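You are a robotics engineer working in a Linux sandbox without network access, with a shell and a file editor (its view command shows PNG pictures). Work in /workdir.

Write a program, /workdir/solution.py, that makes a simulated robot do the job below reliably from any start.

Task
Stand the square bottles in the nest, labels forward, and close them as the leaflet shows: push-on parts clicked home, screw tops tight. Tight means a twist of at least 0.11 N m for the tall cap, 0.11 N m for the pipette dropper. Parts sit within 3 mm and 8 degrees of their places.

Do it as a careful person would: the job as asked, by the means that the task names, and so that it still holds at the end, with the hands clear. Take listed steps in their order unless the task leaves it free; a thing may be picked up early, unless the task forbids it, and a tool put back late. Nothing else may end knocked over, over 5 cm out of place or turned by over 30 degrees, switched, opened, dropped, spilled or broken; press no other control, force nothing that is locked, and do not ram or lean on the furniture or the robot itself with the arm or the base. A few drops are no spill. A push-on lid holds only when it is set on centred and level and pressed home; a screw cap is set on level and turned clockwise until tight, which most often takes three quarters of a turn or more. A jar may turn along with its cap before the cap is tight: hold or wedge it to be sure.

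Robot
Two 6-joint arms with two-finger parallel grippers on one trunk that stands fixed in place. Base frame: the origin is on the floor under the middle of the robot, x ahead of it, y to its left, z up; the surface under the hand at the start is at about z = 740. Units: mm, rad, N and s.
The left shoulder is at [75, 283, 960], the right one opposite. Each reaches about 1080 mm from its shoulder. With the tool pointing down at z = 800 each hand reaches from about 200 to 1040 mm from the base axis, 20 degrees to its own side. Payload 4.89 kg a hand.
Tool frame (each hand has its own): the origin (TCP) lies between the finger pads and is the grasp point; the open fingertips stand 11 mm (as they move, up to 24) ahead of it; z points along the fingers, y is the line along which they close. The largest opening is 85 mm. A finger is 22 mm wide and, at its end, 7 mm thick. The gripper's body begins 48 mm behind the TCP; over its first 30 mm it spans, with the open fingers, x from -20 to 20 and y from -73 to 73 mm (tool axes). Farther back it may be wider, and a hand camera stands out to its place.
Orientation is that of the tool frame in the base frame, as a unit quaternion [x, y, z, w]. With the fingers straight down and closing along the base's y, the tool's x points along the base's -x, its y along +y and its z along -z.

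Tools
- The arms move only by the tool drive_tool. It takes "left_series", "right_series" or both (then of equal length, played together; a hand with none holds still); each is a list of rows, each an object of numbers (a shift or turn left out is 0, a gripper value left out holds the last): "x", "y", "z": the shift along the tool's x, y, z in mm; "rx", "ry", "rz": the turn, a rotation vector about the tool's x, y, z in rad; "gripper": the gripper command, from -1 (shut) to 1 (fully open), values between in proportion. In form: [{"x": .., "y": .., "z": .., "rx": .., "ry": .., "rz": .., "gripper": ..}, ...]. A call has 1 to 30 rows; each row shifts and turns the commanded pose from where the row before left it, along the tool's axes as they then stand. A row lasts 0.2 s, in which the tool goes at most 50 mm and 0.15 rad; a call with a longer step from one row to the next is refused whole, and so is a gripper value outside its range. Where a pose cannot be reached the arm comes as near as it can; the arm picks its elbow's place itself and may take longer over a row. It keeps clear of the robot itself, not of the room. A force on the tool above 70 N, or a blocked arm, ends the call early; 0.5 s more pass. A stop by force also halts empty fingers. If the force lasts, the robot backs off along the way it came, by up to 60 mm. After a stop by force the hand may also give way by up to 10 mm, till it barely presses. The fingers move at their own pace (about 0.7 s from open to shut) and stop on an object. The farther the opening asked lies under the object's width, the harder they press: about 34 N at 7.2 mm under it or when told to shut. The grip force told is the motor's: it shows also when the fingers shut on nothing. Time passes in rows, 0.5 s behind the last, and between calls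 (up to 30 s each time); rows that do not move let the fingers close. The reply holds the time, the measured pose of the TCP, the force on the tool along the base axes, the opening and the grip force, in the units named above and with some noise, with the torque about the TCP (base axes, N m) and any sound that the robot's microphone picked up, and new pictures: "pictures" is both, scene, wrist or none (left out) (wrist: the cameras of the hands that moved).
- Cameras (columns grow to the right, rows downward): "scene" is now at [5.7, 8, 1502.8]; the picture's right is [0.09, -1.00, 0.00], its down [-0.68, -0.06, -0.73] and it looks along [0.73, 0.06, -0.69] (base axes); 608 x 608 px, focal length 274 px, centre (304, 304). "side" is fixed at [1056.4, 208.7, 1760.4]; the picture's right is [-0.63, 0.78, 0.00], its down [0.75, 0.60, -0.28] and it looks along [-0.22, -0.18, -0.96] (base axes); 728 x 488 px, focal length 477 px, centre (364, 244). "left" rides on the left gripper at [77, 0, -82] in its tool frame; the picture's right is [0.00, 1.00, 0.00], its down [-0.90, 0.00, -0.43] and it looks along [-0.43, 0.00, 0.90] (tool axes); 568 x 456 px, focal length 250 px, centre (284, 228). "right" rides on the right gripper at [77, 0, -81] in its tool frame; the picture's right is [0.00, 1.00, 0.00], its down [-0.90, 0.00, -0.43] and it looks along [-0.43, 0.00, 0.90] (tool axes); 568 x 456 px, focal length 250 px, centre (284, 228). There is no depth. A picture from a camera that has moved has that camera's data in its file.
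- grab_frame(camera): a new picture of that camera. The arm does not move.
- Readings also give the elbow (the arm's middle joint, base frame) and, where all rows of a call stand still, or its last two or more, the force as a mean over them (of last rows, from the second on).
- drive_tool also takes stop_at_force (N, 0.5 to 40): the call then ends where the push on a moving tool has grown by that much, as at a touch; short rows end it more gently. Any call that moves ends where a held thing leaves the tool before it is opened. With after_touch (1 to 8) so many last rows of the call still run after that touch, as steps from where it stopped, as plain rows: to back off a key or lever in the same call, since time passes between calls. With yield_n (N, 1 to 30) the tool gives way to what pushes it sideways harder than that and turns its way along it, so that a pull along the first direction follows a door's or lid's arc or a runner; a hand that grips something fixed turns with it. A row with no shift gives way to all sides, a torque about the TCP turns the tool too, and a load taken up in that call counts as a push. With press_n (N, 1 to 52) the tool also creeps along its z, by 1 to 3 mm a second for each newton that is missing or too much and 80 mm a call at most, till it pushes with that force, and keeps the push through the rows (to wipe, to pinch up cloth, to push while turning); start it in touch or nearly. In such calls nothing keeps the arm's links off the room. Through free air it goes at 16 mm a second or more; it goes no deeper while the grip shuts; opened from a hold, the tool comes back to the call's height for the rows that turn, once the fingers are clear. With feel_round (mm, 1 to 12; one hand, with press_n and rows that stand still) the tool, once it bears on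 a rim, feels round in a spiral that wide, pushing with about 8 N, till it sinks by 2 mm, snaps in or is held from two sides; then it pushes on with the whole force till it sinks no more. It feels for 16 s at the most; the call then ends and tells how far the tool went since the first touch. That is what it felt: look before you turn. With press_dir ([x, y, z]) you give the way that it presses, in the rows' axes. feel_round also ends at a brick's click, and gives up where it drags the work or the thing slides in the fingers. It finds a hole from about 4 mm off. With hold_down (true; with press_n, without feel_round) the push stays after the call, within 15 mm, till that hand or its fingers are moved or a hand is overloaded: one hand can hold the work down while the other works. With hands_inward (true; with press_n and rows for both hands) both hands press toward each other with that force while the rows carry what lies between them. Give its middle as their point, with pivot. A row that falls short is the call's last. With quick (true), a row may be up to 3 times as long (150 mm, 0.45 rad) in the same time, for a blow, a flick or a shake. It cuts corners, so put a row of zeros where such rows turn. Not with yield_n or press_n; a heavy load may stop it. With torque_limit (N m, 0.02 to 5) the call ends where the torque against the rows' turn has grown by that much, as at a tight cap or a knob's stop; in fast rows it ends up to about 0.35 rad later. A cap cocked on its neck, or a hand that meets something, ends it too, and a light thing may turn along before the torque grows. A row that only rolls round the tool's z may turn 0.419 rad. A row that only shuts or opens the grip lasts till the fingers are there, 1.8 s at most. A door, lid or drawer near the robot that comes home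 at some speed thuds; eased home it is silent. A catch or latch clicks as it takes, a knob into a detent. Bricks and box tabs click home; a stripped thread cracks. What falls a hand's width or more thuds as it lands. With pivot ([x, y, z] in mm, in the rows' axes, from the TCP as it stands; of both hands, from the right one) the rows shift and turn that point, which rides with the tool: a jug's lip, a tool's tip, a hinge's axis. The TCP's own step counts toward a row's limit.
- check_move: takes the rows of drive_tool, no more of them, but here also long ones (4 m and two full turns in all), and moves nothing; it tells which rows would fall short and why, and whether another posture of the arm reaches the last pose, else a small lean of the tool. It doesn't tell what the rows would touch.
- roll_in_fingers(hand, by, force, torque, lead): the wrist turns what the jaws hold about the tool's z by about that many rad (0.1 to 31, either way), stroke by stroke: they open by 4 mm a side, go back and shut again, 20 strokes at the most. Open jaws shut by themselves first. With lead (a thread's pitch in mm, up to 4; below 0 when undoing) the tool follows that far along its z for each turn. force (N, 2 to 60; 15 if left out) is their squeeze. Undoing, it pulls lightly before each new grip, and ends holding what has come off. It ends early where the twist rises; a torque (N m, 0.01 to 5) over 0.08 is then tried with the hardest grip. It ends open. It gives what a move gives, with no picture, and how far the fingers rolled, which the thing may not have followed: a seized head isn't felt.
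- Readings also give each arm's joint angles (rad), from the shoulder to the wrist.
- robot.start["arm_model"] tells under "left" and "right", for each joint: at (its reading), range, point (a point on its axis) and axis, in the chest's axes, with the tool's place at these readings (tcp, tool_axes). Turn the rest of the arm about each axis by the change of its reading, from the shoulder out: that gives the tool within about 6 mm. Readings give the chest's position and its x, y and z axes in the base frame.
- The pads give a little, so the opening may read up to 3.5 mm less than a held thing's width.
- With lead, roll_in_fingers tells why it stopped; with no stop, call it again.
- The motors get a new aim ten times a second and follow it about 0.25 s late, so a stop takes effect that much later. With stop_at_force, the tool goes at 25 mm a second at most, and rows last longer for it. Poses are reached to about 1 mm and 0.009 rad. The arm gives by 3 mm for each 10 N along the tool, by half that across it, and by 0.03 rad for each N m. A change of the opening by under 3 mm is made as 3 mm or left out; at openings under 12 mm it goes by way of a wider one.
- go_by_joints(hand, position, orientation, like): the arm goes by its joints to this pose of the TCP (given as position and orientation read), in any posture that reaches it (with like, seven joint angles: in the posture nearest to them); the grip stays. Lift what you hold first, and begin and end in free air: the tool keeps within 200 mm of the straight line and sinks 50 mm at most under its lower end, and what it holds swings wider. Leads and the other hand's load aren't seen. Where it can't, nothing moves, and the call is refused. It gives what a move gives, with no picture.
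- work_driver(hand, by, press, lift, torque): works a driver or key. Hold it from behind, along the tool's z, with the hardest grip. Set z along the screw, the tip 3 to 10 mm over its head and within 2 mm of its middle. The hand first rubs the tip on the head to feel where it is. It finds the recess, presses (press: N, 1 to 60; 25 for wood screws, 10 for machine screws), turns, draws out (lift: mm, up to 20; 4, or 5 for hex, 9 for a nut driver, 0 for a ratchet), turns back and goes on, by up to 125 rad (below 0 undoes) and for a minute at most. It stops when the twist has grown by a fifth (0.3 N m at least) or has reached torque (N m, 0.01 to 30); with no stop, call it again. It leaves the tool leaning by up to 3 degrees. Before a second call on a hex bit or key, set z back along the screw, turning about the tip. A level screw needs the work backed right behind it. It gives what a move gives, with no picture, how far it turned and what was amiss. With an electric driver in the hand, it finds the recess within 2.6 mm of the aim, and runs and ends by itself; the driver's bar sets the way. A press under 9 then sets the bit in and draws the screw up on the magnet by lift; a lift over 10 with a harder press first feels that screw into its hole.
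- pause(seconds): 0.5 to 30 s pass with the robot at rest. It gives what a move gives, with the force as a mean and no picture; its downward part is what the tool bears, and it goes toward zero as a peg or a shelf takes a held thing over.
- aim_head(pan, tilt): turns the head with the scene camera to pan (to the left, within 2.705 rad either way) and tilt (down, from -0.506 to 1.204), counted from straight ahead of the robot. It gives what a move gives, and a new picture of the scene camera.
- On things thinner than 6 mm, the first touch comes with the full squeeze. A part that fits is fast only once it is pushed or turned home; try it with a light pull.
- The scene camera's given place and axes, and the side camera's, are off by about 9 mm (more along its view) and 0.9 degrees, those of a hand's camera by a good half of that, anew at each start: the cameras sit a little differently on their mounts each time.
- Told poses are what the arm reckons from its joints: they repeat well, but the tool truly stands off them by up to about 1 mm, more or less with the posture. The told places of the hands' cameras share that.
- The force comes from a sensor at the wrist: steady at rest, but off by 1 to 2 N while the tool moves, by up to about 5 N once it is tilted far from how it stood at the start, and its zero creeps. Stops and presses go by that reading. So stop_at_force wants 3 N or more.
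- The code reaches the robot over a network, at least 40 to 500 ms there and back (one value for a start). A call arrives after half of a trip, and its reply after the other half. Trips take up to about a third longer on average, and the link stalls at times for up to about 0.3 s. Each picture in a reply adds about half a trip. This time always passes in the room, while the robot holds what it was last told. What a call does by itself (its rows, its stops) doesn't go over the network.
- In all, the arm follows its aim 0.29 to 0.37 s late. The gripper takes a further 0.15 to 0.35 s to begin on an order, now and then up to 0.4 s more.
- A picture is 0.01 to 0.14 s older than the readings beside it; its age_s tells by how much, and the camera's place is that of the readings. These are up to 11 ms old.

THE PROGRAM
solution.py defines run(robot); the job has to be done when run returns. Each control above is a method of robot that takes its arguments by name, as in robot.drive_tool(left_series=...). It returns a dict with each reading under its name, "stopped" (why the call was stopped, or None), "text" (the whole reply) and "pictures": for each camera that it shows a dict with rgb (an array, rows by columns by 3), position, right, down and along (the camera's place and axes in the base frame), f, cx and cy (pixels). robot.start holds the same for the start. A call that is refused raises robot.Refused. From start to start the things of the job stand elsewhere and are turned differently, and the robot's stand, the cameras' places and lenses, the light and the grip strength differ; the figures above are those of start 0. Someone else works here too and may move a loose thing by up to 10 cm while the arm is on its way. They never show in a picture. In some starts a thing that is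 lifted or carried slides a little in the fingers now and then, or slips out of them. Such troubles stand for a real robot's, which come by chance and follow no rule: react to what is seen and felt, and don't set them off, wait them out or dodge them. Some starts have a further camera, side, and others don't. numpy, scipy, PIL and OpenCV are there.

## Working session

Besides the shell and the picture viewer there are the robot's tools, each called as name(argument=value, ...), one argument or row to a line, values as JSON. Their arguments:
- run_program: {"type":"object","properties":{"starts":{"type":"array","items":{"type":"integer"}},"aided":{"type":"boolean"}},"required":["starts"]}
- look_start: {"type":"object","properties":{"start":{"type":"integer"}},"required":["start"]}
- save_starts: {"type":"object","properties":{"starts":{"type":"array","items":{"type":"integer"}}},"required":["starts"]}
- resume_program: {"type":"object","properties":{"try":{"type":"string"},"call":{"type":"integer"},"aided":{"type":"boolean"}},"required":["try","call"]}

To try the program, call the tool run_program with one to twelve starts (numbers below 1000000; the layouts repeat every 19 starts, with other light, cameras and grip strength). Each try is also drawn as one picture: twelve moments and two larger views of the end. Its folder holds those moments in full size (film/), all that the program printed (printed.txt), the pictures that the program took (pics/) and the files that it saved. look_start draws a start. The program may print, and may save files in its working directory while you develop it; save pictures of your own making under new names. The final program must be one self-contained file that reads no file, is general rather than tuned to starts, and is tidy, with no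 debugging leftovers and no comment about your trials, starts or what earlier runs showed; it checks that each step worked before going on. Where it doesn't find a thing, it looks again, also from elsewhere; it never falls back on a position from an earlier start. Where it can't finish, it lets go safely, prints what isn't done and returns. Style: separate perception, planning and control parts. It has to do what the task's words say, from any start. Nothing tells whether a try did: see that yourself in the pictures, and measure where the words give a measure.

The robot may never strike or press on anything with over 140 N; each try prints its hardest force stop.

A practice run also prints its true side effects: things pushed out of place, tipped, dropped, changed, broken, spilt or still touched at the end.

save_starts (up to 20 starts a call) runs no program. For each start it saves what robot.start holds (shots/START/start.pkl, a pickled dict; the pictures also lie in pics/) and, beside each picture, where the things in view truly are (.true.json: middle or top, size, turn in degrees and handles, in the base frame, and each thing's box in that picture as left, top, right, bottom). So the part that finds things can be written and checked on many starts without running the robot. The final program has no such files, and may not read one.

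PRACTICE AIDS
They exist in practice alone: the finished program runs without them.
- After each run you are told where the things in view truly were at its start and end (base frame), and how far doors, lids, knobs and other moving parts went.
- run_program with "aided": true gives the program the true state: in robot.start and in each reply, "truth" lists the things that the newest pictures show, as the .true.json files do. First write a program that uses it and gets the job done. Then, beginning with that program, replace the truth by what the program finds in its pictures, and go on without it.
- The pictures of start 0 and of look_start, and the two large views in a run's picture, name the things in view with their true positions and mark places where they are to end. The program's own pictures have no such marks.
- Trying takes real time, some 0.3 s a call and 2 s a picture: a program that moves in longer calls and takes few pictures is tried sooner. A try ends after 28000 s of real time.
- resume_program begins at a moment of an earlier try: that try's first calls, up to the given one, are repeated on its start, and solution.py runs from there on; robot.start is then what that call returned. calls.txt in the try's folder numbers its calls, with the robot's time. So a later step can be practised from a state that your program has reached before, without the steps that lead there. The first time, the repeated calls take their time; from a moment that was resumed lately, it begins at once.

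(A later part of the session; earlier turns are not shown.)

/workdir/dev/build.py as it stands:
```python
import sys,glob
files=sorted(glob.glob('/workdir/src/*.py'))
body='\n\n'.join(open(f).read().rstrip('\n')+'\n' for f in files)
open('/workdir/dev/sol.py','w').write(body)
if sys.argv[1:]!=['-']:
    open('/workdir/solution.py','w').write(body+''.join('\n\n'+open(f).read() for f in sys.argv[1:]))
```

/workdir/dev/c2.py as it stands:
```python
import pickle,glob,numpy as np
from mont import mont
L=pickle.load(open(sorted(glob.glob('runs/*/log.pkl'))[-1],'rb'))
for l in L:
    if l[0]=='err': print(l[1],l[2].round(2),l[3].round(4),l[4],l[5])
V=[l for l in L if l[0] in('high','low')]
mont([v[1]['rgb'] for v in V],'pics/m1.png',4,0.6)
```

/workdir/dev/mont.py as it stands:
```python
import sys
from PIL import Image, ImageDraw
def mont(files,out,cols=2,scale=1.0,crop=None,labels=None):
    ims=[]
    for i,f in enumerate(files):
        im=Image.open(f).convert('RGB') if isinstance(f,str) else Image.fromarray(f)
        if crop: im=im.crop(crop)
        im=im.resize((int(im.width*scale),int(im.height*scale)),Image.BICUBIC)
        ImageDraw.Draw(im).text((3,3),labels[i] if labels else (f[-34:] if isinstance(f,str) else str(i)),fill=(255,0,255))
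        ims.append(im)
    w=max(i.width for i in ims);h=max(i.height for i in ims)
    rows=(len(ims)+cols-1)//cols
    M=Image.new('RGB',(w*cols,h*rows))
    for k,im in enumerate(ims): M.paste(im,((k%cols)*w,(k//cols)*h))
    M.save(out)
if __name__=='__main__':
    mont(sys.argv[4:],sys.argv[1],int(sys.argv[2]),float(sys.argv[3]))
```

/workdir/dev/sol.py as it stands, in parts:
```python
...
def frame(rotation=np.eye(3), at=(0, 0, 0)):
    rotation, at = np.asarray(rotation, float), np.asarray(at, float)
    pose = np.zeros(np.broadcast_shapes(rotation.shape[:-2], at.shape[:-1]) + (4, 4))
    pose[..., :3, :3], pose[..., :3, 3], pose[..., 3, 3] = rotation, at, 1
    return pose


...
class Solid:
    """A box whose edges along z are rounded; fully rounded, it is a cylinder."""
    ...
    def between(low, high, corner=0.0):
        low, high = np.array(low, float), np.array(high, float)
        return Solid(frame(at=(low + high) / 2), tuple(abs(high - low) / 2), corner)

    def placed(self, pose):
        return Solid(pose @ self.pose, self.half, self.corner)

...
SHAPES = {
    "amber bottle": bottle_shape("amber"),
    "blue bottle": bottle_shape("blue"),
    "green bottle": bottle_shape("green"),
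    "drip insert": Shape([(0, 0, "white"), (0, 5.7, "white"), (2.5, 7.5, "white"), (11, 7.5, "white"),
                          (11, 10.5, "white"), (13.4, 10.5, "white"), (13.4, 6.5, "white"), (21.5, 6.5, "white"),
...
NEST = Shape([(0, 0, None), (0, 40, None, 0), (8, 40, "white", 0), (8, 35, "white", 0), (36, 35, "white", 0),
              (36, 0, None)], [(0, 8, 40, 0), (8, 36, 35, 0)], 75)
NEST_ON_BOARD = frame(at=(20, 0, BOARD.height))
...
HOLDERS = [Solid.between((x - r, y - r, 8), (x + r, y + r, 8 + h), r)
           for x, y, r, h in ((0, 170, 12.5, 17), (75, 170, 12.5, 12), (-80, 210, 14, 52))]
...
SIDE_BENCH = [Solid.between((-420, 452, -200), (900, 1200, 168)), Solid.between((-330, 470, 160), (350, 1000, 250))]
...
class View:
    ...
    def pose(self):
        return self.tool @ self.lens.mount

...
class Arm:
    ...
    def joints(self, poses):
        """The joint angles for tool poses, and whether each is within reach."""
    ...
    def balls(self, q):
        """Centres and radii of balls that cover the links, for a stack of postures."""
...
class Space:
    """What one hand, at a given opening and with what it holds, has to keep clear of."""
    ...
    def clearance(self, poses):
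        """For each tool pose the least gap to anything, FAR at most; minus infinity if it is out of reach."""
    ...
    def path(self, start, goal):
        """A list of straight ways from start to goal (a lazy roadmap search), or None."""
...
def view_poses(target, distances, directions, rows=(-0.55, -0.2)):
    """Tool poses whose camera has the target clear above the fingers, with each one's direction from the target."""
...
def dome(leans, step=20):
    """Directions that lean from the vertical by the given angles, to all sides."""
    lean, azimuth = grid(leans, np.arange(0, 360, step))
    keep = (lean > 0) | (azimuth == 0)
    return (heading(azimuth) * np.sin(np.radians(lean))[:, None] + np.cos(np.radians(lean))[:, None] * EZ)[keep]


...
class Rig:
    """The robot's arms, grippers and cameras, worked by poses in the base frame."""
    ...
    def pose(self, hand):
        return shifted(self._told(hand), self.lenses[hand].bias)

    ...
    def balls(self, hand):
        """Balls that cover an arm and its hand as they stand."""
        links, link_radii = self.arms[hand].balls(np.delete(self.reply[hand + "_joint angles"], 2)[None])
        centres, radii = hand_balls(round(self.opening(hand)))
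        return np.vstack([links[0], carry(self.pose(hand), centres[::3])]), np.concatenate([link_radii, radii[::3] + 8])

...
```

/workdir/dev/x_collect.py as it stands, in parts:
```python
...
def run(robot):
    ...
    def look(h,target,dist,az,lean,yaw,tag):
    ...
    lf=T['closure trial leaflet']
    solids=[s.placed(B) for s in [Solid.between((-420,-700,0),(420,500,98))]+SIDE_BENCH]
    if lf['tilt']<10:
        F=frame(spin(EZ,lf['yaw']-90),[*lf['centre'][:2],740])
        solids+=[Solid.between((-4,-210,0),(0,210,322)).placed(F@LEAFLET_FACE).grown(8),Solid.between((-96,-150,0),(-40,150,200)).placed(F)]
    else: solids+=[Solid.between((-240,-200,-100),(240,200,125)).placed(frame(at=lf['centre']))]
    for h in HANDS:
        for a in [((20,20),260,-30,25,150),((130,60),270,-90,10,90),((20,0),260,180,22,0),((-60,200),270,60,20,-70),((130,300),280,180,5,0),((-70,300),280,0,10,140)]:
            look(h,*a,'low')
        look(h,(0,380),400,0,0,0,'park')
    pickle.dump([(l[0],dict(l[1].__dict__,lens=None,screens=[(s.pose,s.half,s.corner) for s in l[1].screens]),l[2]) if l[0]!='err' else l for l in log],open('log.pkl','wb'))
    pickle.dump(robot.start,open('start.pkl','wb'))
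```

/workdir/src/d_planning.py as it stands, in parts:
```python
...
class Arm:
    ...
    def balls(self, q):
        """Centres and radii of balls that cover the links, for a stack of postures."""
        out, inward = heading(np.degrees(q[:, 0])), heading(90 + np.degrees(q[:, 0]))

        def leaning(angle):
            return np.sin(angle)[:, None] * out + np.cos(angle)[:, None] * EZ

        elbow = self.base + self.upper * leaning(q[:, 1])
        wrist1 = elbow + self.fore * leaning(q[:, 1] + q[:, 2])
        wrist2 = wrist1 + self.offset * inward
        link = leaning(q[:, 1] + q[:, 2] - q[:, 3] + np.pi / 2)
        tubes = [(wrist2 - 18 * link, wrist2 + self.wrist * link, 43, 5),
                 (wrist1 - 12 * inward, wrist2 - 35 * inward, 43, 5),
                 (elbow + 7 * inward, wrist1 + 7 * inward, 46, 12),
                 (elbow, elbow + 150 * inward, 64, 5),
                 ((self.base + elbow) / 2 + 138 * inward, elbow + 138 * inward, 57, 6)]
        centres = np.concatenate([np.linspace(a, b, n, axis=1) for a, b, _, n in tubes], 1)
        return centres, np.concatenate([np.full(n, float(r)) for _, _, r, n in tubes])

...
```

```bash
cd /workdir; cat > dev/t2.py <<'E'
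import pickle,time
from sol import *
class R: start=pickle.load(open('shots/1/start.pkl','rb'))
rig=Rig(R);b=np.array([670,-10,740.]);B=frame(at=b);h='right'
solids=[s.placed(B) for s in [Solid.between((-420,-700,0),(420,500,270))]+SIDE_BENCH]
P,D=view_poses(b+[-20,-190,8],[420,480],dome([0,12,24,36,48]))
q,ok=rig.arms[h].joints(P);print(len(P),ok.sum(),np.linalg.det(P[0,:3,:3]))
for ss,ob in(([],None),(solids,None),([],rig.balls('left'))):
    sp=Space(rig.arms[h],ss,85,None,ob);c=sp.clearance(P[ok]);print((c>12).sum(),c.max(),sp.clearance(rig.pose(h)))
sp=Space(rig.arms[h],solids,85,None,rig.balls('left'));c=sp.clearance(P);i=np.flatnonzero(c>12)
p=rig.pose(h);p[2,3]=1090
print(sp.path(p,P[i[0]]) is None)
E
python3 dev/t2.py
```

```text
5256 3525 1.0
3502 30.0 [30.]
2263 30.0 [-19.86458559]
6 30.0 [-161.33633032]Traceback (most recent call last):
  File "/workdir/dev/t2.py", line 12, in <module>
    print(sp.path(p,P[i[0]]) is None)
                      ~^^^
IndexError: index 0 is out of bounds for axis 0 with size 0
```

```bash
cd /workdir; python3 - <<'E'
s=open('src/d_planning.py').read()
s=s.replace("        return centres, np.concatenate([np.full(n, float(r)) for _, _, r, n in tubes])","        return centres @ self.mirror[:3, :3], np.concatenate([np.full(n, float(r)) for _, _, r, n in tubes])")
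open('src/d_planning.py','w').write(s)
E
python3 dev/build.py dev/x_collect.py; python3 dev/t2.py
```

```text
5256 3525 1.0
3502 30.0 [30.]
2263 30.0 [-19.86458559]
3363 30.0 [30.]
False
```

run_program(
  starts=[1],
  aided=true,
)

```text
start 1: the program ran to its end; ended at 101 s after 44 calls; force stops 0; side effects: none; picture: runs/007_start1/film.png
truly, at the start (base frame, mm): amber square bottle middle [877.0, -239.0, 764.0], turned 90.0 degrees; blue square bottle middle [833.0, -367.0, 758.0], turned 34.0 degrees; green square bottle middle [571.0, -99.0, 791.0], turned -7.0 degrees; drip insert middle [790.0, -14.0, 758.0], turned -71.0 degrees; tall cap middle [579.0, 336.0, 754.0], turned -178.0 degrees; pour spout middle [766.0, 95.0, 760.0], turned 2.0 degrees; dust cap middle [842.0, 252.0, 747.0], turned 49.0 degrees; pipette dropper middle [734.0, 318.0, 754.0], turned 154.0 degrees; closure trial leaflet middle [397.0, -13.0, 873.0], turned 93.0 degrees; stapler middle [690.0, 560.0, 916.0], turned -100.0 degrees; stapler arm middle [690.0, 558.0, 941.0], turned to -0.0 degrees (shut 0.0, open 9.0); marker pen middle [450.0, 560.0, 909.0], turned -170.0 degrees; bottle nest middle [690.0, -10.0, 766.0], turned 90.0 degrees; cheesecloth middle [620.0, -509.0, 768.0], its own corners [[636.0, -491.0, 749.0], [677.0, -401.0, 744.0], [644.0, -574.0, 770.0], [580.0, -658.0, 741.0]], 21% lying open; closure trial board middle [670.0, -10.0, 770.0], turned 90.0 degrees
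truly, at the end (base frame, mm): amber square bottle middle [877.0, -239.0, 764.0], turned 90.0 degrees; blue square bottle middle [833.0, -367.0, 758.0], turned 34.0 degrees; green square bottle middle [571.0, -99.0, 791.0], turned -7.0 degrees; drip insert middle [790.0, -14.0, 758.0], turned -71.0 degrees; tall cap middle [579.0, 336.0, 754.0], turned -178.0 degrees; pour spout middle [766.0, 95.0, 760.0], turned 2.0 degrees; dust cap middle [842.0, 252.0, 747.0], turned 49.0 degrees; pipette dropper middle [734.0, 318.0, 754.0], turned 154.0 degrees; stapler arm middle [690.0, 558.0, 941.0], turned to -0.0 degrees (shut 0.0, open 9.0); stapler middle [690.0, 560.0, 916.0], turned -100.0 degrees; tape dispenser middle [900.0, 550.0, 936.0], turned -90.0 degrees; cheesecloth middle [620.0, -509.0, 768.0], its own corners [[636.0, -491.0, 749.0], [677.0, -401.0, 744.0], [644.0, -574.0, 770.0], [580.0, -658.0, 741.0]], 21% lying open; marker pen middle [450.0, 560.0, 909.0], turned -170.0 degrees
truly, parts that move: stapler arm turns from 0 (shut) to 9 (open) degrees: -0 at the start, -0 to -0 on the way, -0 at the end
```

```bash
cd /workdir; python3 dev/c2.py
```

```text
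left [0.14 0.17 0.22] [ 0.0038 -0.0007 -0.0018] 1 9.0
left [ 0.13 -0.03  0.38] [-0.0023  0.0008  0.0007] 1 13.3
right [ 0.13 -0.18 -0.38] [0.0012 0.0004 0.0016] 1 18.4
right [ 0.1   0.03 -0.2 ] [ 0.0016 -0.0014  0.0015] 1 22.7
left [-0.12  0.28  0.07] [ 0.0028 -0.0009  0.0025] 1 26.4
left [-0.62  0.16 -0.22] [-0.0014  0.0029 -0.0037] 1 31.4
left [ 0.13  0.5  -0.03] [-0.0051 -0.0009 -0.0009] 1 36.5
left [-0.18  0.45  0.38] [-0.0025 -0.0026  0.0005] 1 41.4
left [-0.06  0.42  0.02] [ 0.0023 -0.0018  0.0019] 1 46.2
left [0.03 0.76 0.29] [0.0013 0.0049 0.0024] 1 54.0
left [ 0.74  0.72 -0.48] [-0.0037  0.0042 -0.0019] 1 61.8
right [ 0.71  0.57 -0.21] [ 0.0028 -0.0051  0.0005] 1 65.3
right [ 0.62  0.04 -0.22] [-0.0012  0.0001 -0.0024] 1 69.4
right [0.13 0.8  0.27] [ 0.0032 -0.003   0.0024] 1 75.0
right [-0.3   0.73  0.37] [ 0.0003 -0.001  -0.0021] 1 80.1
right [-0.06  0.92  0.02] [ 0.0002 -0.0018 -0.004 ] 1 85.0
right [0.46 0.72 0.54] [ 0.0036  0.0009 -0.003 ] 1 92.8
right [ 0.14  0.42 -0.08] [0.0003 0.0002 0.002 ] 1 100.5
```

View /workdir/pics/m1.png

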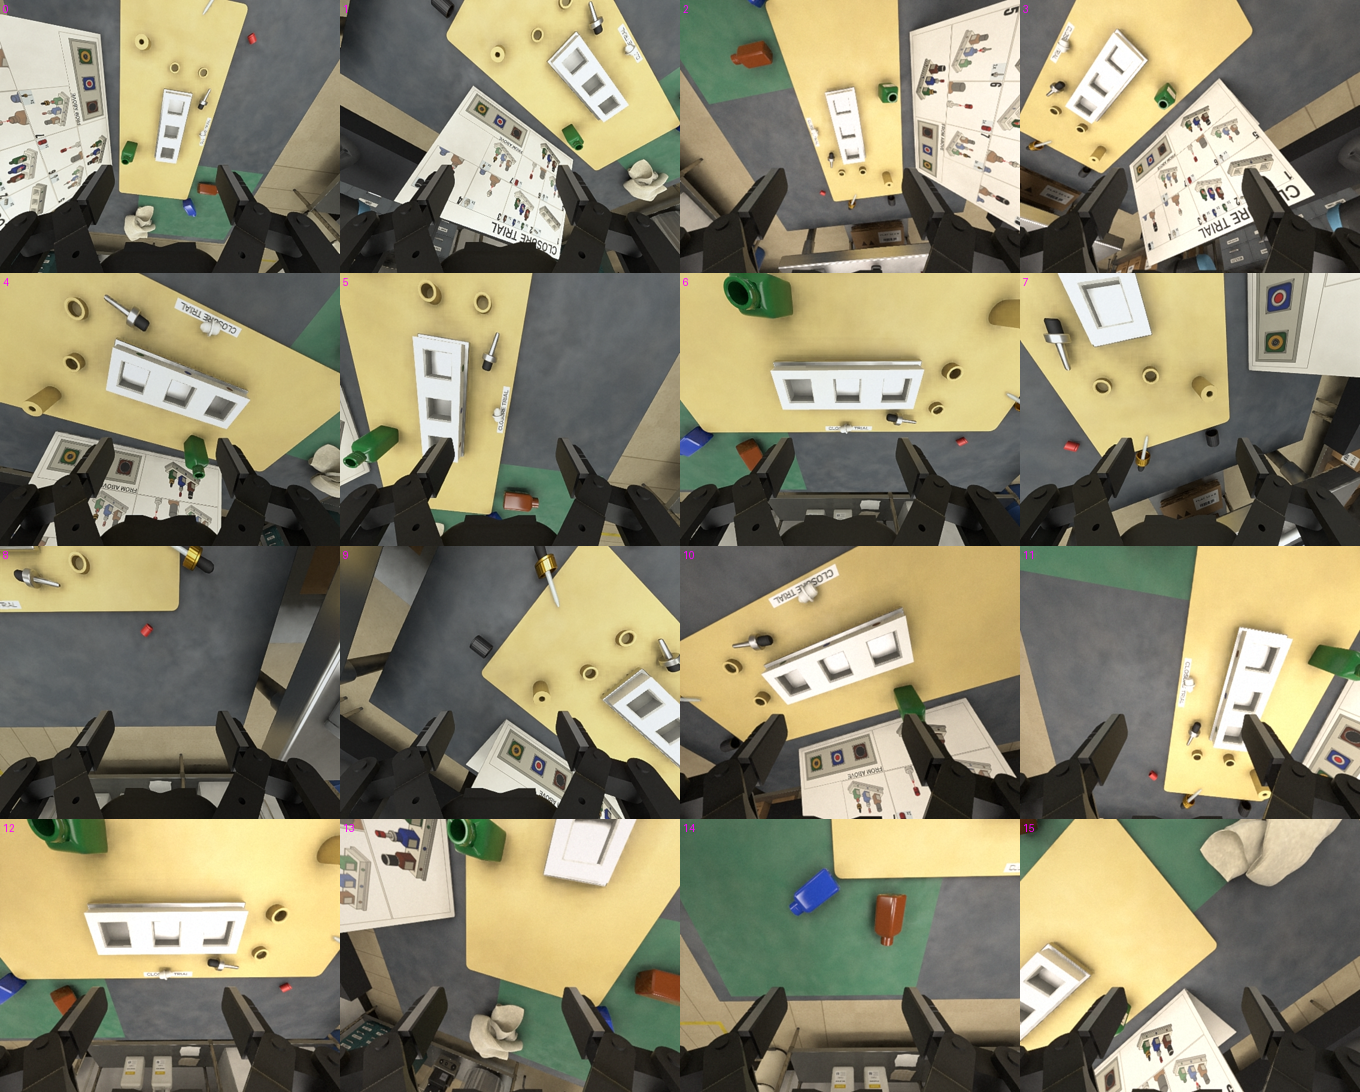

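```bash
cd /workdir; python3 - <<'E'
s=open('dev/x_collect.py').read()
s=s.replace("""            look(h,*a,'low')
""","""            look(h,*a,'low')
        keep=solids
        for n in SHAPES:
            if n.replace(' bottle',' square bottle') not in T: continue
            t=T[n.replace(' bottle',' square bottle')];c=np.array(t['centre'])
            if (c[1]>0)!=(h=='left'): continue
            sg=1 if h=='right' else -1
            solids=[Solid.between((-420,-700,0),(420,500,30)).placed(B),Solid.between((-130,-660,0),(40,-380,80)).placed(B)]+[s.placed(B) for s in HOLDERS]+[s.placed(B@NEST_ON_BOARD) for s in NEST.solids]+keep[1:]+[Solid(frame(at=u['centre']),(45,45,45)) for k,u in T.items() if 'square' in k]
            for az in (90,-90):
                look(h,(c[0]-b[0],-sg*(c[1]-b[1])),215 if 'bottle' in n else 160,sg*(t['yaw']+az),36,60,'close '+n)
        solids=keep
""")
open('dev/x_collect.py','w').write(s)
E
python3 dev/build.py dev/x_collect.py
```

```text
(no output)
```

run_program(
  starts=[0,1,3,5,6,7,9,10,11,13,14,15],
  aided=true,
)

```text
start 0: the program ran to its end; ended at 167 s after 74 calls; force stops 0; side effects: none; picture: runs/008_start0/film.png
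truly, at the start (base frame, mm): amber square bottle middle [811.0, -212.0, 791.0], turned 176.0 degrees; blue square bottle middle [895.0, -218.0, 791.0], turned -27.0 degrees; green square bottle middle [713.0, -23.0, 791.0], turned 64.0 degrees; drip insert middle [922.0, -74.0, 749.0], turned -24.0 degrees; tall cap middle [935.0, 196.0, 754.0], turned 90.0 degrees; pour spout middle [925.0, 31.0, 752.0], turned -76.0 degrees; dust cap middle [682.0, 297.0, 755.0], turned 11.0 degrees; pipette dropper middle [685.0, 173.0, 762.0], turned 56.0 degrees; marker pen middle [550.0, 560.0, 909.0], turned -170.0 degrees; closure trial leaflet middle [496.0, -95.0, 873.0], turned 94.0 degrees; stapler arm middle [790.0, 558.0, 941.0], turned to -0.0 degrees (shut 0.0, open 9.0); stapler middle [790.0, 560.0, 916.0], turned -100.0 degrees; cheesecloth middle [720.0, -509.0, 768.0], its own corners [[736.0, -491.0, 749.0], [777.0, -401.0, 744.0], [744.0, -574.0, 770.0], [680.0, -658.0, 741.0]], 21% lying open; bottle nest middle [790.0, -10.0, 766.0], turned 90.0 degrees; closure trial board middle [770.0, -10.0, 770.0], turned 90.0 degrees; ink pad middle [510.0, 750.0, 907.0], turned -90.0 degrees
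truly, at the end (base frame, mm): amber square bottle middle [811.0, -212.0, 791.0], turned 176.0 degrees; blue square bottle middle [895.0, -218.0, 791.0], turned -27.0 degrees; green square bottle middle [713.0, -23.0, 791.0], turned 64.0 degrees; drip insert middle [922.0, -74.0, 749.0], turned -24.0 degrees; tall cap middle [935.0, 196.0, 754.0], turned 90.0 degrees; pour spout middle [925.0, 31.0, 752.0], turned -76.0 degrees; dust cap middle [682.0, 297.0, 755.0], turned 11.0 degrees; pipette dropper middle [685.0, 173.0, 762.0], turned 56.0 degrees; stapler arm middle [790.0, 558.0, 941.0], turned to -0.0 degrees (shut 0.0, open 9.0); stapler middle [790.0, 560.0, 916.0], turned -100.0 degrees; tape dispenser middle [1000.0, 550.0, 936.0], turned -90.0 degrees; cheesecloth middle [720.0, -509.0, 768.0], its own corners [[736.0, -491.0, 749.0], [777.0, -401.0, 744.0], [744.0, -574.0, 770.0], [680.0, -658.0, 741.0]], 21% lying open; marker pen middle [550.0, 560.0, 909.0], turned -170.0 degrees
truly, parts that move: stapler arm turns from 0 (shut) to 9 (open) degrees: -0 at the start, -0 to -0 on the way, -0 at the end

start 1: the program ran to its end; ended at 155 s after 74 calls; force stops 0; side effects: none; picture: runs/008_start1/film.png
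truly, at the start (base frame, mm): amber square bottle middle [877.0, -239.0, 764.0], turned 90.0 degrees; blue square bottle middle [833.0, -367.0, 758.0], turned 34.0 degrees; green square bottle middle [571.0, -99.0, 791.0], turned -7.0 degrees; drip insert middle [790.0, -14.0, 758.0], turned -71.0 degrees; tall cap middle [579.0, 336.0, 754.0], turned -178.0 degrees; pour spout middle [766.0, 95.0, 760.0], turned 2.0 degrees; dust cap middle [842.0, 252.0, 747.0], turned 49.0 degrees; pipette dropper middle [734.0, 318.0, 754.0], turned 154.0 degrees; closure trial leaflet middle [397.0, -13.0, 873.0], turned 93.0 degrees; stapler middle [690.0, 560.0, 916.0], turned -100.0 degrees; stapler arm middle [690.0, 558.0, 941.0], turned to -0.0 degrees (shut 0.0, open 9.0); marker pen middle [450.0, 560.0, 909.0], turned -170.0 degrees; bottle nest middle [690.0, -10.0, 766.0], turned 90.0 degrees; cheesecloth middle [620.0, -509.0, 768.0], its own corners [[636.0, -491.0, 749.0], [677.0, -401.0, 744.0], [644.0, -574.0, 770.0], [580.0, -658.0, 741.0]], 21% lying open; closure trial board middle [670.0, -10.0, 770.0], turned 90.0 degrees
truly, at the end (base frame, mm): amber square bottle middle [877.0, -239.0, 764.0], turned 90.0 degrees; blue square bottle middle [833.0, -367.0, 758.0], turned 34.0 degrees; green square bottle middle [571.0, -99.0, 791.0], turned -7.0 degrees; drip insert middle [790.0, -14.0, 758.0], turned -71.0 degrees; tall cap middle [579.0, 336.0, 754.0], turned -178.0 degrees; pour spout middle [766.0, 95.0, 760.0], turned 2.0 degrees; dust cap middle [842.0, 252.0, 747.0], turned 49.0 degrees; pipette dropper middle [734.0, 318.0, 754.0], turned 154.0 degrees; stapler arm middle [690.0, 558.0, 941.0], turned to -0.0 degrees (shut 0.0, open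 9.0); stapler middle [690.0, 560.0, 916.0], turned -100.0 degrees; tape dispenser middle [900.0, 550.0, 936.0], turned -90.0 degrees; cheesecloth middle [620.0, -509.0, 768.0], its own corners [[636.0, -491.0, 749.0], [677.0, -401.0, 744.0], [644.0, -574.0, 770.0], [580.0, -658.0, 741.0]], 21% lying open; marker pen middle [450.0, 560.0, 909.0], turned -170.0 degrees
truly, parts that move: stapler arm turns from 0 (shut) to 9 (open) degrees: -0 at the start, -0 to -0 on the way, -0 at the end

start 3: the program ran to its end; ended at 163 s after 74 calls; force stops 0; side effects: none; picture: runs/008_start3/film.png
truly, at the start (base frame, mm): amber square bottle middle [879.0, -193.0, 791.0], turned 20.0 degrees; blue square bottle middle [814.0, -157.0, 791.0], turned -147.0 degrees; green square bottle middle [676.0, -18.0, 791.0], turned 91.0 degrees; drip insert middle [924.0, -9.0, 749.0], turned -178.0 degrees; tall cap middle [816.0, 264.0, 764.0], turned -130.0 degrees; pour spout middle [940.0, 46.0, 752.0], turned -88.0 degrees; dust cap middle [652.0, 213.0, 755.0], turned 165.0 degrees; pipette dropper middle [628.0, 306.0, 763.0], turned 49.0 degrees; closure trial leaflet middle [499.0, -4.0, 873.0], turned 90.0 degrees; marker pen middle [550.0, 610.0, 909.0], turned -170.0 degrees; stapler middle [790.0, 610.0, 916.0], turned -100.0 degrees; stapler arm middle [790.0, 608.0, 941.0], turned to -0.0 degrees (shut 0.0, open 9.0); bottle nest middle [790.0, 40.0, 766.0], turned 90.0 degrees; closure trial board middle [770.0, 40.0, 770.0], turned 90.0 degrees
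truly, at the end (base frame, mm): amber square bottle middle [879.0, -193.0, 791.0], turned 20.0 degrees; blue square bottle middle [814.0, -157.0, 791.0], turned -147.0 degrees; green square bottle middle [676.0, -18.0, 791.0], turned 91.0 degrees; drip insert middle [924.0, -9.0, 749.0], turned -178.0 degrees; tall cap middle [816.0, 264.0, 764.0], turned -130.0 degrees; pour spout middle [940.0, 46.0, 752.0], turned -88.0 degrees; dust cap middle [652.0, 213.0, 755.0], turned 165.0 degrees; pipette dropper middle [628.0, 306.0, 763.0], turned 49.0 degrees; stapler arm middle [790.0, 608.0, 941.0], turned to -0.0 degrees (shut 0.0, open 9.0); stapler middle [790.0, 610.0, 916.0], turned -100.0 degrees; tape dispenser middle [1000.0, 600.0, 936.0], turned -90.0 degrees; cheesecloth middle [720.0, -459.0, 768.0], its own corners [[736.0, -441.0, 749.0], [777.0, -351.0, 744.0], [744.0, -524.0, 770.0], [680.0, -608.0, 741.0]], 21% lying open; marker pen middle [550.0, 610.0, 909.0], turned -170.0 degrees
truly, parts that move: stapler arm turns from 0 (shut) to 9 (open) degrees: -0 at the start, -0 to -0 on the way, -0 at the end

start 5: the program ran to its end; ended at 185 s after 75 calls; force stops 0; side effects: none; picture: runs/008_start5/film.png
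truly, at the start (base frame, mm): amber square bottle middle [803.0, -333.0, 758.0], turned -75.0 degrees; blue square bottle middle [660.0, -349.0, 760.0], turned 111.0 degrees; green square bottle middle [556.0, 91.0, 791.0], turned -34.0 degrees; drip insert middle [833.0, 46.0, 750.0], turned -9.0 degrees; tall cap middle [713.0, 359.0, 764.0], turned 44.0 degrees; pour spout middle [800.0, 144.0, 760.0], turned 154.0 degrees; dust cap middle [510.0, 208.0, 747.0], turned -180.0 degrees; pipette dropper middle [584.0, 330.0, 763.0], turned 33.0 degrees; cheesecloth middle [620.0, -459.0, 767.0], its own corners [[636.0, -440.0, 750.0], [681.0, -355.0, 741.0], [644.0, -524.0, 770.0], [580.0, -607.0, 741.0]], 21% lying open; stapler arm middle [690.0, 609.0, 941.0], turned to -0.0 degrees (shut 0.0, open 9.0); stapler middle [690.0, 610.0, 916.0], turned -100.0 degrees; marker pen middle [450.0, 610.0, 909.0], turned -170.0 degrees; bottle nest middle [690.0, 40.0, 766.0], turned 90.0 degrees; closure trial board middle [670.0, 40.0, 770.0], turned 90.0 degrees; closure trial leaflet middle [402.0, 100.0, 873.0], turned 89.0 degrees; tape dispenser middle [900.0, 600.0, 936.0], turned -90.0 degrees
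truly, at the end (base frame, mm): amber square bottle middle [803.0, -333.0, 758.0], turned -75.0 degrees; blue square bottle middle [660.0, -349.0, 760.0], turned 111.0 degrees; green square bottle middle [556.0, 91.0, 791.0], turned -34.0 degrees; drip insert middle [833.0, 46.0, 750.0], turned -9.0 degrees; tall cap middle [713.0, 359.0, 764.0], turned 44.0 degrees; pour spout middle [800.0, 144.0, 760.0], turned 154.0 degrees; dust cap middle [510.0, 208.0, 747.0], turned -180.0 degrees; pipette dropper middle [584.0, 330.0, 763.0], turned 33.0 degrees; stapler arm middle [690.0, 609.0, 941.0], turned to -0.0 degrees (shut 0.0, open 9.0); stapler middle [690.0, 610.0, 916.0], turned -100.0 degrees; tape dispenser middle [900.0, 600.0, 936.0], turned -90.0 degrees; cheesecloth middle [620.0, -459.0, 767.0], its own corners [[636.0, -440.0, 750.0], [681.0, -355.0, 741.0], [644.0, -524.0, 770.0], [580.0, -607.0, 741.0]], 21% lying open
truly, parts that move: stapler arm turns from 0 (shut) to 9 (open) degrees: -0 at the start, -0 to -0 on the way, -0 at the end

start 6: the program ran to its end; ended at 155 s after 74 calls; force stops 0; side effects: none; picture: runs/008_start6/film.png
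truly, at the start (base frame, mm): amber square bottle middle [844.0, -358.0, 791.0], turned -61.0 degrees; blue square bottle middle [838.0, -271.0, 791.0], turned 28.0 degrees; green square bottle middle [618.0, -117.0, 791.0], turned 26.0 degrees; drip insert middle [889.0, -102.0, 750.0], turned 43.0 degrees; tall cap middle [833.0, 203.0, 764.0], turned 46.0 degrees; pour spout middle [823.0, -110.0, 760.0], turned 120.0 degrees; dust cap middle [846.0, 247.0, 755.0], turned 79.0 degrees; pipette dropper middle [658.0, 246.0, 763.0], turned -109.0 degrees; closure trial leaflet middle [446.0, -25.0, 873.0], turned 91.0 degrees; bottle nest middle [740.0, -60.0, 766.0], turned 90.0 degrees; closure trial board middle [720.0, -60.0, 770.0], turned 90.0 degrees; marker pen middle [500.0, 510.0, 909.0], turned -170.0 degrees; stapler middle [740.0, 510.0, 916.0], turned -100.0 degrees; stapler arm middle [740.0, 508.0, 941.0], turned to -0.0 degrees (shut 0.0, open 9.0)
truly, at the end (base frame, mm): amber square bottle middle [844.0, -358.0, 791.0], turned -61.0 degrees; blue square bottle middle [838.0, -271.0, 791.0], turned 28.0 degrees; green square bottle middle [618.0, -117.0, 791.0], turned 26.0 degrees; drip insert middle [889.0, -102.0, 750.0], turned 43.0 degrees; tall cap middle [833.0, 203.0, 764.0], turned 46.0 degrees; pour spout middle [826.0, -109.0, 761.0], turned 31.0 degrees; dust cap middle [849.0, 246.0, 755.0], turned -11.0 degrees; pipette dropper middle [630.0, 204.0, 762.0], turned 143.0 degrees; stapler arm middle [740.0, 508.0, 941.0], turned to -0.0 degrees (shut 0.0, open 9.0); stapler middle [740.0, 510.0, 916.0], turned -100.0 degrees; tape dispenser middle [950.0, 500.0, 936.0], turned -90.0 degrees; cheesecloth middle [670.0, -559.0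, 768.0], its own corners [[686.0, -541.0, 749.0], [727.0, -451.0, 744.0], [694.0, -624.0, 770.0], [630.0, -708.0, 741.0]], 21% lying open; marker pen middle [500.0, 510.0, 909.0], turned -170.0 degrees
truly, parts that move: stapler arm turns from 0 (shut) to 9 (open) degrees: -0 at the start, -0 to -0 on the way, -0 at the end

start 7: the program ran to its end; ended at 167 s after 63 calls; force stops 0; side effects: none; picture: runs/008_start7/film.png
truly, at the start (base frame, mm): amber square bottle middle [718.0, -176.0, 791.0], turned 5.0 degrees; blue square bottle middle [797.0, -194.0, 791.0], turned -97.0 degrees; green square bottle middle [595.0, -219.0, 791.0], turned -8.0 degrees; drip insert middle [848.0, 42.0, 751.0], turned 25.0 degrees; tall cap middle [679.0, 271.0, 764.0], turned -69.0 degrees; pour spout middle [829.0, 93.0, 752.0], turned -113.0 degrees; dust cap middle [520.0, 246.0, 748.0], turned -87.0 degrees; stapler arm middle [690.0, 558.0, 941.0], turned to -0.0 degrees (shut 0.0, open 9.0); stapler middle [690.0, 560.0, 916.0], turned -100.0 degrees; closure trial leaflet middle [812.0, 241.0, 835.0], turned 170.0 degrees; tape dispenser middle [900.0, 550.0, 936.0], turned -90.0 degrees; marker pen middle [450.0, 560.0, 909.0], turned -170.0 degrees; bottle nest middle [690.0, -10.0, 766.0], turned 90.0 degrees; closure trial board middle [670.0, -10.0, 770.0], turned 90.0 degrees; cheesecloth middle [620.0, -509.0, 768.0], its own corners [[636.0, -491.0, 749.0], [677.0, -401.0, 744.0], [644.0, -574.0, 770.0], [580.0, -658.0, 741.0]], 21% lying open; PACKED stamp middle [530.0, 780.0, 935.0], turned -90.0 degrees
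truly, at the end (base frame, mm): amber square bottle middle [718.0, -176.0, 791.0], turned 5.0 degrees; blue square bottle middle [797.0, -194.0, 791.0], turned -97.0 degrees; green square bottle middle [595.0, -219.0, 791.0], turned -8.0 degrees; drip insert middle [848.0, 42.0, 751.0], turned 25.0 degrees; tall cap middle [679.0, 271.0, 764.0], turned -69.0 degrees; pour spout middle [829.0, 93.0, 752.0], turned -113.0 degrees; dust cap middle [520.0, 246.0, 748.0], turned -87.0 degrees; stapler arm middle [690.0, 558.0, 941.0], turned to -0.0 degrees (shut 0.0, open 9.0); stapler middle [690.0, 560.0, 916.0], turned -100.0 degrees; closure trial leaflet middle [812.0, 241.0, 835.0], turned 170.0 degrees; tape dispenser middle [900.0, 550.0, 936.0], turned -90.0 degrees; cheesecloth middle [620.0, -509.0, 768.0], its own corners [[636.0, -491.0, 749.0], [677.0, -401.0, 744.0], [644.0, -574.0, 770.0], [580.0, -658.0, 741.0]], 21% lying open; marker pen middle [450.0, 560.0, 909.0], turned -170.0 degrees
truly, parts that move: stapler arm turns from 0 (shut) to 9 (open) degrees: -0 at the start, -0 to -0 on the way, -0 at the end
no view left [848.  42. 748.]
no view left [679. 271. 748.]
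no view left [679. 271. 748.]
no view left [829.  93. 748.]
no view left [829.  93. 748.]
no view left [787. 194. 748.]
no view left [787. 194. 748.]

start 9: the program ran to its end; ended at 166 s after 74 calls; force stops 0; side effects: none; picture: runs/008_start9/film.png
truly, at the start (base frame, mm): amber square bottle middle [859.0, -278.0, 791.0], turned -82.0 degrees; blue square bottle middle [847.0, -432.0, 758.0], turned 113.0 degrees; green square bottle middle [658.0, -187.0, 791.0], turned 82.0 degrees; drip insert middle [820.0, 39.0, 758.0], turned -154.0 degrees; tall cap middle [668.0, 256.0, 764.0], turned 15.0 degrees; pour spout middle [956.0, -55.0, 753.0], turned -8.0 degrees; dust cap middle [622.0, 112.0, 755.0], turned 160.0 degrees; pipette dropper middle [723.0, 259.0, 763.0], turned -23.0 degrees; stapler middle [740.0, 510.0, 916.0], turned -100.0 degrees; stapler arm middle [740.0, 508.0, 941.0], turned to -0.0 degrees (shut 0.0, open 9.0); marker pen middle [500.0, 510.0, 909.0], turned -170.0 degrees; tape dispenser middle [950.0, 500.0, 936.0], turned -90.0 degrees; closure trial leaflet middle [441.0, 2.0, 873.0], turned 90.0 degrees; bottle nest middle [740.0, -60.0, 766.0], turned 90.0 degrees; closure trial board middle [720.0, -60.0, 770.0], turned 90.0 degrees
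truly, at the end (base frame, mm): amber square bottle middle [859.0, -278.0, 791.0], turned -82.0 degrees; blue square bottle middle [847.0, -432.0, 758.0], turned 113.0 degrees; green square bottle middle [658.0, -187.0, 791.0], turned 82.0 degrees; drip insert middle [820.0, 39.0, 758.0], turned -154.0 degrees; tall cap middle [668.0, 256.0, 764.0], turned 15.0 degrees; pour spout middle [956.0, -55.0, 753.0], turned -8.0 degrees; dust cap middle [622.0, 112.0, 755.0], turned 160.0 degrees; pipette dropper middle [723.0, 259.0, 763.0], turned -23.0 degrees; stapler arm middle [740.0, 508.0, 941.0], turned to -0.0 degrees (shut 0.0, open 9.0); stapler middle [740.0, 510.0, 916.0], turned -100.0 degrees; tape dispenser middle [950.0, 500.0, 936.0], turned -90.0 degrees; cheesecloth middle [670.0, -559.0, 768.0], its own corners [[686.0, -541.0, 749.0], [727.0, -451.0, 744.0], [694.0, -624.0, 770.0], [630.0, -708.0, 741.0]], 21% lying open; marker pen middle [500.0, 510.0, 909.0], turned -170.0 degrees
truly, parts that move: stapler arm turns from 0 (shut) to 9 (open) degrees: -0 at the start, -0 to -0 on the way, -0 at the end

start 10: the program ran to its end; ended at 171 s after 74 calls; force stops 0; side effects: none; picture: runs/008_start10/film.png
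truly, at the start (base frame, mm): amber square bottle middle [794.0, -248.0, 791.0], turned 73.0 degrees; blue square bottle middle [793.0, -162.0, 791.0], turned -104.0 degrees; green square bottle middle [556.0, -99.0, 791.0], turned 84.0 degrees; drip insert middle [844.0, 127.0, 750.0], turned 110.0 degrees; tall cap middle [565.0, 303.0, 764.0], turned 30.0 degrees; pour spout middle [794.0, -66.0, 760.0], turned -79.0 degrees; dust cap middle [632.0, 289.0, 755.0], turned -168.0 degrees; pipette dropper middle [672.0, 368.0, 755.0], turned 87.0 degrees; stapler middle [690.0, 610.0, 916.0], turned -100.0 degrees; stapler arm middle [690.0, 609.0, 941.0], turned to -0.0 degrees (shut 0.0, open 9.0); cheesecloth middle [620.0, -459.0, 768.0], its own corners [[636.0, -440.0, 749.0], [677.0, -351.0, 744.0], [644.0, -523.0, 770.0], [580.0, -607.0, 741.0]], 21% lying open; tape dispenser middle [900.0, 600.0, 936.0], turned -90.0 degrees; marker pen middle [450.0, 610.0, 909.0], turned -170.0 degrees; bottle nest middle [690.0, 40.0, 766.0], turned 90.0 degrees; closure trial board middle [670.0, 40.0, 770.0], turned 90.0 degrees
truly, at the end (base frame, mm): amber square bottle middle [794.0, -248.0, 791.0], turned 73.0 degrees; blue square bottle middle [793.0, -162.0, 791.0], turned -104.0 degrees; green square bottle middle [556.0, -99.0, 791.0], turned 84.0 degrees; drip insert middle [844.0, 127.0, 750.0], turned 110.0 degrees; tall cap middle [565.0, 303.0, 764.0], turned 30.0 degrees; pour spout middle [794.0, -66.0, 760.0], turned -79.0 degrees; dust cap middle [632.0, 289.0, 755.0], turned -168.0 degrees; pipette dropper middle [672.0, 368.0, 755.0], turned 87.0 degrees; stapler arm middle [690.0, 609.0, 941.0], turned to -0.0 degrees (shut 0.0, open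 9.0); stapler middle [690.0, 610.0, 916.0], turned -100.0 degrees; tape dispenser middle [900.0, 600.0, 936.0], turned -90.0 degrees; cheesecloth middle [620.0, -459.0, 768.0], its own corners [[636.0, -440.0, 749.0], [677.0, -351.0, 744.0], [644.0, -523.0, 770.0], [580.0, -607.0, 741.0]], 21% lying open
truly, parts that move: stapler arm turns from 0 (shut) to 9 (open) degrees: -0 at the start, -0 to -0 on the way, -0 at the end

start 11: the program crashed; ended at 5 s after 4 calls; force stops 0; side effects: none; picture: runs/008_start11/film.png
truly, at the start (base frame, mm): amber square bottle middle [703.0, -489.0, 764.0], turned -180.0 degrees; blue square bottle middle [957.0, -373.0, 758.0], turned -172.0 degrees; green square bottle middle [713.0, -121.0, 791.0], turned -85.0 degrees; drip insert middle [872.0, -75.0, 759.0], turned -148.0 degrees; tall cap middle [703.0, 183.0, 764.0], turned -169.0 degrees; pour spout middle [900.0, -23.0, 760.0], turned -133.0 degrees; dust cap middle [889.0, 95.0, 755.0], turned 36.0 degrees; pipette dropper middle [805.0, 187.0, 762.0], turned -70.0 degrees; marker pen middle [550.0, 460.0, 909.0], turned -170.0 degrees; closure trial leaflet middle [505.0, -181.0, 873.0], turned 93.0 degrees; stapler middle [790.0, 460.0, 916.0], turned -100.0 degrees; stapler arm middle [790.0, 459.0, 941.0], turned to -0.0 degrees (shut 0.0, open 9.0); cheesecloth middle [719.0, -610.0, 766.0], its own corners [[736.0, -590.0, 749.0], [787.0, -509.0, 745.0], [743.0, -675.0, 769.0], [679.0, -758.0, 741.0]], 21% lying open
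truly, at the end (base frame, mm): amber square bottle middle [703.0, -489.0, 764.0], turned -180.0 degrees; blue square bottle middle [957.0, -373.0, 758.0], turned -172.0 degrees; green square bottle middle [713.0, -121.0, 791.0], turned -85.0 degrees; drip insert middle [872.0, -75.0, 759.0], turned -148.0 degrees; tall cap middle [703.0, 183.0, 764.0], turned -169.0 degrees; pour spout middle [900.0, -23.0, 760.0], turned -133.0 degrees; dust cap middle [889.0, 95.0, 755.0], turned 36.0 degrees; pipette dropper middle [805.0, 187.0, 762.0], turned -70.0 degrees; marker pen middle [550.0, 460.0, 909.0], turned -170.0 degrees; closure trial leaflet middle [505.0, -181.0, 873.0], turned 93.0 degrees; cheesecloth middle [719.0, -610.0, 766.0], its own corners [[736.0, -590.0, 749.0], [787.0, -509.0, 745.0], [743.0, -675.0, 769.0], [679.0, -758.0, 741.0]], 21% lying open; stapler arm middle [790.0, 459.0, 941.0], turned to -0.0 degrees (shut 0.0, open 9.0); stapler middle [790.0, 460.0, 916.0], turned -100.0 degrees
truly, parts that move: stapler arm turns from 0 (shut) to 9 (open) degrees: -0 at the start, -0 to -0 on the way, -0 at the end
Traceback (most recent call last):
  File "solution.py", line 672, in run
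    b=np.array([*T['closure trial board']['centre'][:2],740]);B=frame(at=b)
                 ~^^^^^^^^^^^^^^^^^^^^^^^
KeyError: 'closure trial board'

start 13: the program ran to its end; ended at 170 s after 74 calls; force stops 0; side effects: none; picture: runs/008_start13/film.png
truly, at the start (base frame, mm): amber square bottle middle [766.0, -256.0, 791.0], turned 71.0 degrees; blue square bottle middle [963.0, -76.0, 758.0], turned -65.0 degrees; green square bottle middle [756.0, -152.0, 791.0], turned 164.0 degrees; drip insert middle [903.0, 2.0, 758.0], turned 113.0 degrees; tall cap middle [755.0, 359.0, 764.0], turned 170.0 degrees; pour spout middle [889.0, 186.0, 760.0], turned -115.0 degrees; dust cap middle [712.0, 220.0, 755.0], turned -49.0 degrees; pipette dropper middle [880.0, 234.0, 763.0], turned 78.0 degrees; stapler middle [790.0, 610.0, 916.0], turned -100.0 degrees; stapler arm middle [790.0, 608.0, 941.0], turned to -0.0 degrees (shut 0.0, open 9.0); closure trial leaflet middle [507.0, 62.0, 873.0], turned 87.0 degrees; cheesecloth middle [720.0, -459.0, 768.0], its own corners [[736.0, -441.0, 749.0], [777.0, -351.0, 744.0], [744.0, -524.0, 770.0], [680.0, -608.0, 741.0]], 21% lying open; bottle nest middle [790.0, 40.0, 766.0], turned 90.0 degrees; closure trial board middle [770.0, 40.0, 770.0], turned 90.0 degrees; tape dispenser middle [1000.0, 600.0, 936.0], turned -90.0 degrees
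truly, at the end (base frame, mm): amber square bottle middle [766.0, -256.0, 791.0], turned 71.0 degrees; blue square bottle middle [963.0, -76.0, 758.0], turned -65.0 degrees; green square bottle middle [756.0, -152.0, 791.0], turned 164.0 degrees; drip insert middle [903.0, 2.0, 758.0], turned 113.0 degrees; tall cap middle [755.0, 359.0, 764.0], turned 170.0 degrees; pour spout middle [889.0, 186.0, 760.0], turned -115.0 degrees; dust cap middle [712.0, 220.0, 755.0], turned -49.0 degrees; pipette dropper middle [880.0, 234.0, 763.0], turned 78.0 degrees; stapler arm middle [790.0, 608.0, 941.0], turned to -0.0 degrees (shut 0.0, open 9.0); stapler middle [790.0, 610.0, 916.0], turned -100.0 degrees; tape dispenser middle [1000.0, 600.0, 936.0], turned -90.0 degrees; cheesecloth middle [720.0, -459.0, 768.0], its own corners [[736.0, -441.0, 749.0], [777.0, -351.0, 744.0], [744.0, -524.0, 770.0], [680.0, -608.0, 741.0]], 21% lying open
truly, parts that move: stapler arm turns from 0 (shut) to 9 (open) degrees: -0 at the start, -0 to -0 on the way, -0 at the end

start 14: the program ran to its end; ended at 176 s after 74 calls; force stops 0; side effects: none; picture: runs/008_start14/film.png
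truly, at the start (base frame, mm): amber square bottle middle [919.0, -432.0, 758.0], turned -171.0 degrees; blue square bottle middle [940.0, -232.0, 791.0], turned -148.0 degrees; green square bottle middle [689.0, -152.0, 791.0], turned 62.0 degrees; drip insert middle [978.0, -150.0, 750.0], turned -97.0 degrees; tall cap middle [841.0, 240.0, 764.0], turned 81.0 degrees; pour spout middle [999.0, 5.0, 753.0], turned -31.0 degrees; dust cap middle [867.0, 195.0, 755.0], turned 49.0 degrees; pipette dropper middle [750.0, 301.0, 754.0], turned -69.0 degrees; closure trial leaflet middle [551.0, -49.0, 873.0], turned 89.0 degrees; marker pen middle [600.0, 510.0, 909.0], turned -170.0 degrees; bottle nest middle [840.0, -60.0, 766.0], turned 90.0 degrees; closure trial board middle [820.0, -60.0, 770.0], turned 90.0 degrees
truly, at the end (base frame, mm): amber square bottle middle [919.0, -432.0, 758.0], turned -171.0 degrees; blue square bottle middle [940.0, -232.0, 791.0], turned -148.0 degrees; green square bottle middle [689.0, -152.0, 791.0], turned 62.0 degrees; drip insert middle [978.0, -150.0, 750.0], turned -97.0 degrees; tall cap middle [841.0, 240.0, 764.0], turned 81.0 degrees; pour spout middle [999.0, 5.0, 753.0], turned -31.0 degrees; dust cap middle [867.0, 195.0, 755.0], turned 49.0 degrees; pipette dropper middle [750.0, 301.0, 754.0], turned -69.0 degrees; stapler arm middle [840.0, 508.0, 941.0], turned to -0.0 degrees (shut 0.0, open 9.0); stapler middle [840.0, 510.0, 916.0], turned -100.0 degrees; tape dispenser middle [1050.0, 500.0, 936.0], turned -90.0 degrees; cheesecloth middle [770.0, -559.0, 768.0], its own corners [[786.0, -541.0, 749.0], [827.0, -451.0, 744.0], [794.0, -624.0, 770.0], [730.0, -708.0, 741.0]], 21% lying open
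truly, parts that move: stapler arm turns from 0 (shut) to 9 (open) degrees: -0 at the start, -0 to -0 on the way, -0 at the end

start 15: the program ran to its end; ended at 144 s after 61 calls; force stops 0; side effects: none; picture: runs/008_start15/film.png
truly, at the start (base frame, mm): amber square bottle middle [661.0, -451.0, 760.0], turned -114.0 degrees; blue square bottle middle [791.0, -373.0, 791.0], turned -130.0 degrees; green square bottle middle [606.0, -313.0, 791.0], turned -71.0 degrees; tall cap middle [610.0, 210.0, 764.0], turned 60.0 degrees; pour spout middle [897.0, -224.0, 753.0], turned -31.0 degrees; closure trial leaflet middle [797.0, 211.0, 820.0], turned -174.0 degrees; bottle nest middle [690.0, -60.0, 766.0], turned 90.0 degrees; closure trial board middle [670.0, -60.0, 770.0], turned 90.0 degrees; marker pen middle [450.0, 510.0, 909.0], turned -170.0 degrees; stapler middle [690.0, 510.0, 916.0], turned -100.0 degrees; stapler arm middle [690.0, 508.0, 941.0], turned to -0.0 degrees (shut 0.0, open 9.0); cheesecloth middle [619.0, -559.0, 767.0], its own corners [[636.0, -541.0, 749.0], [675.0, -457.0, 741.0], [643.0, -624.0, 770.0], [580.0, -708.0, 741.0]], 21% lying open
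truly, at the end (base frame, mm): amber square bottle middle [661.0, -451.0, 760.0], turned -114.0 degrees; blue square bottle middle [791.0, -373.0, 791.0], turned -130.0 degrees; green square bottle middle [606.0, -313.0, 791.0], turned -71.0 degrees; tall cap middle [610.0, 210.0, 764.0], turned 60.0 degrees; pour spout middle [897.0, -224.0, 753.0], turned -31.0 degrees; stapler arm middle [690.0, 508.0, 941.0], turned to -0.0 degrees (shut 0.0, open 9.0); stapler middle [690.0, 510.0, 916.0], turned -100.0 degrees; closure trial leaflet middle [797.0, 211.0, 820.0], turned -174.0 degrees; tape dispenser middle [900.0, 500.0, 936.0], turned -90.0 degrees; cheesecloth middle [619.0, -559.0, 767.0], its own corners [[636.0, -541.0, 749.0], [675.0, -457.0, 741.0], [643.0, -624.0, 770.0], [580.0, -708.0, 741.0]], 21% lying open; marker pen middle [450.0, 510.0, 909.0], turned -170.0 degrees
truly, parts that move: stapler arm turns from 0 (shut) to 9 (open) degrees: -0 at the start, -0 to -0 on the way, -0 at the end
no view left [610. 210. 748.]
```

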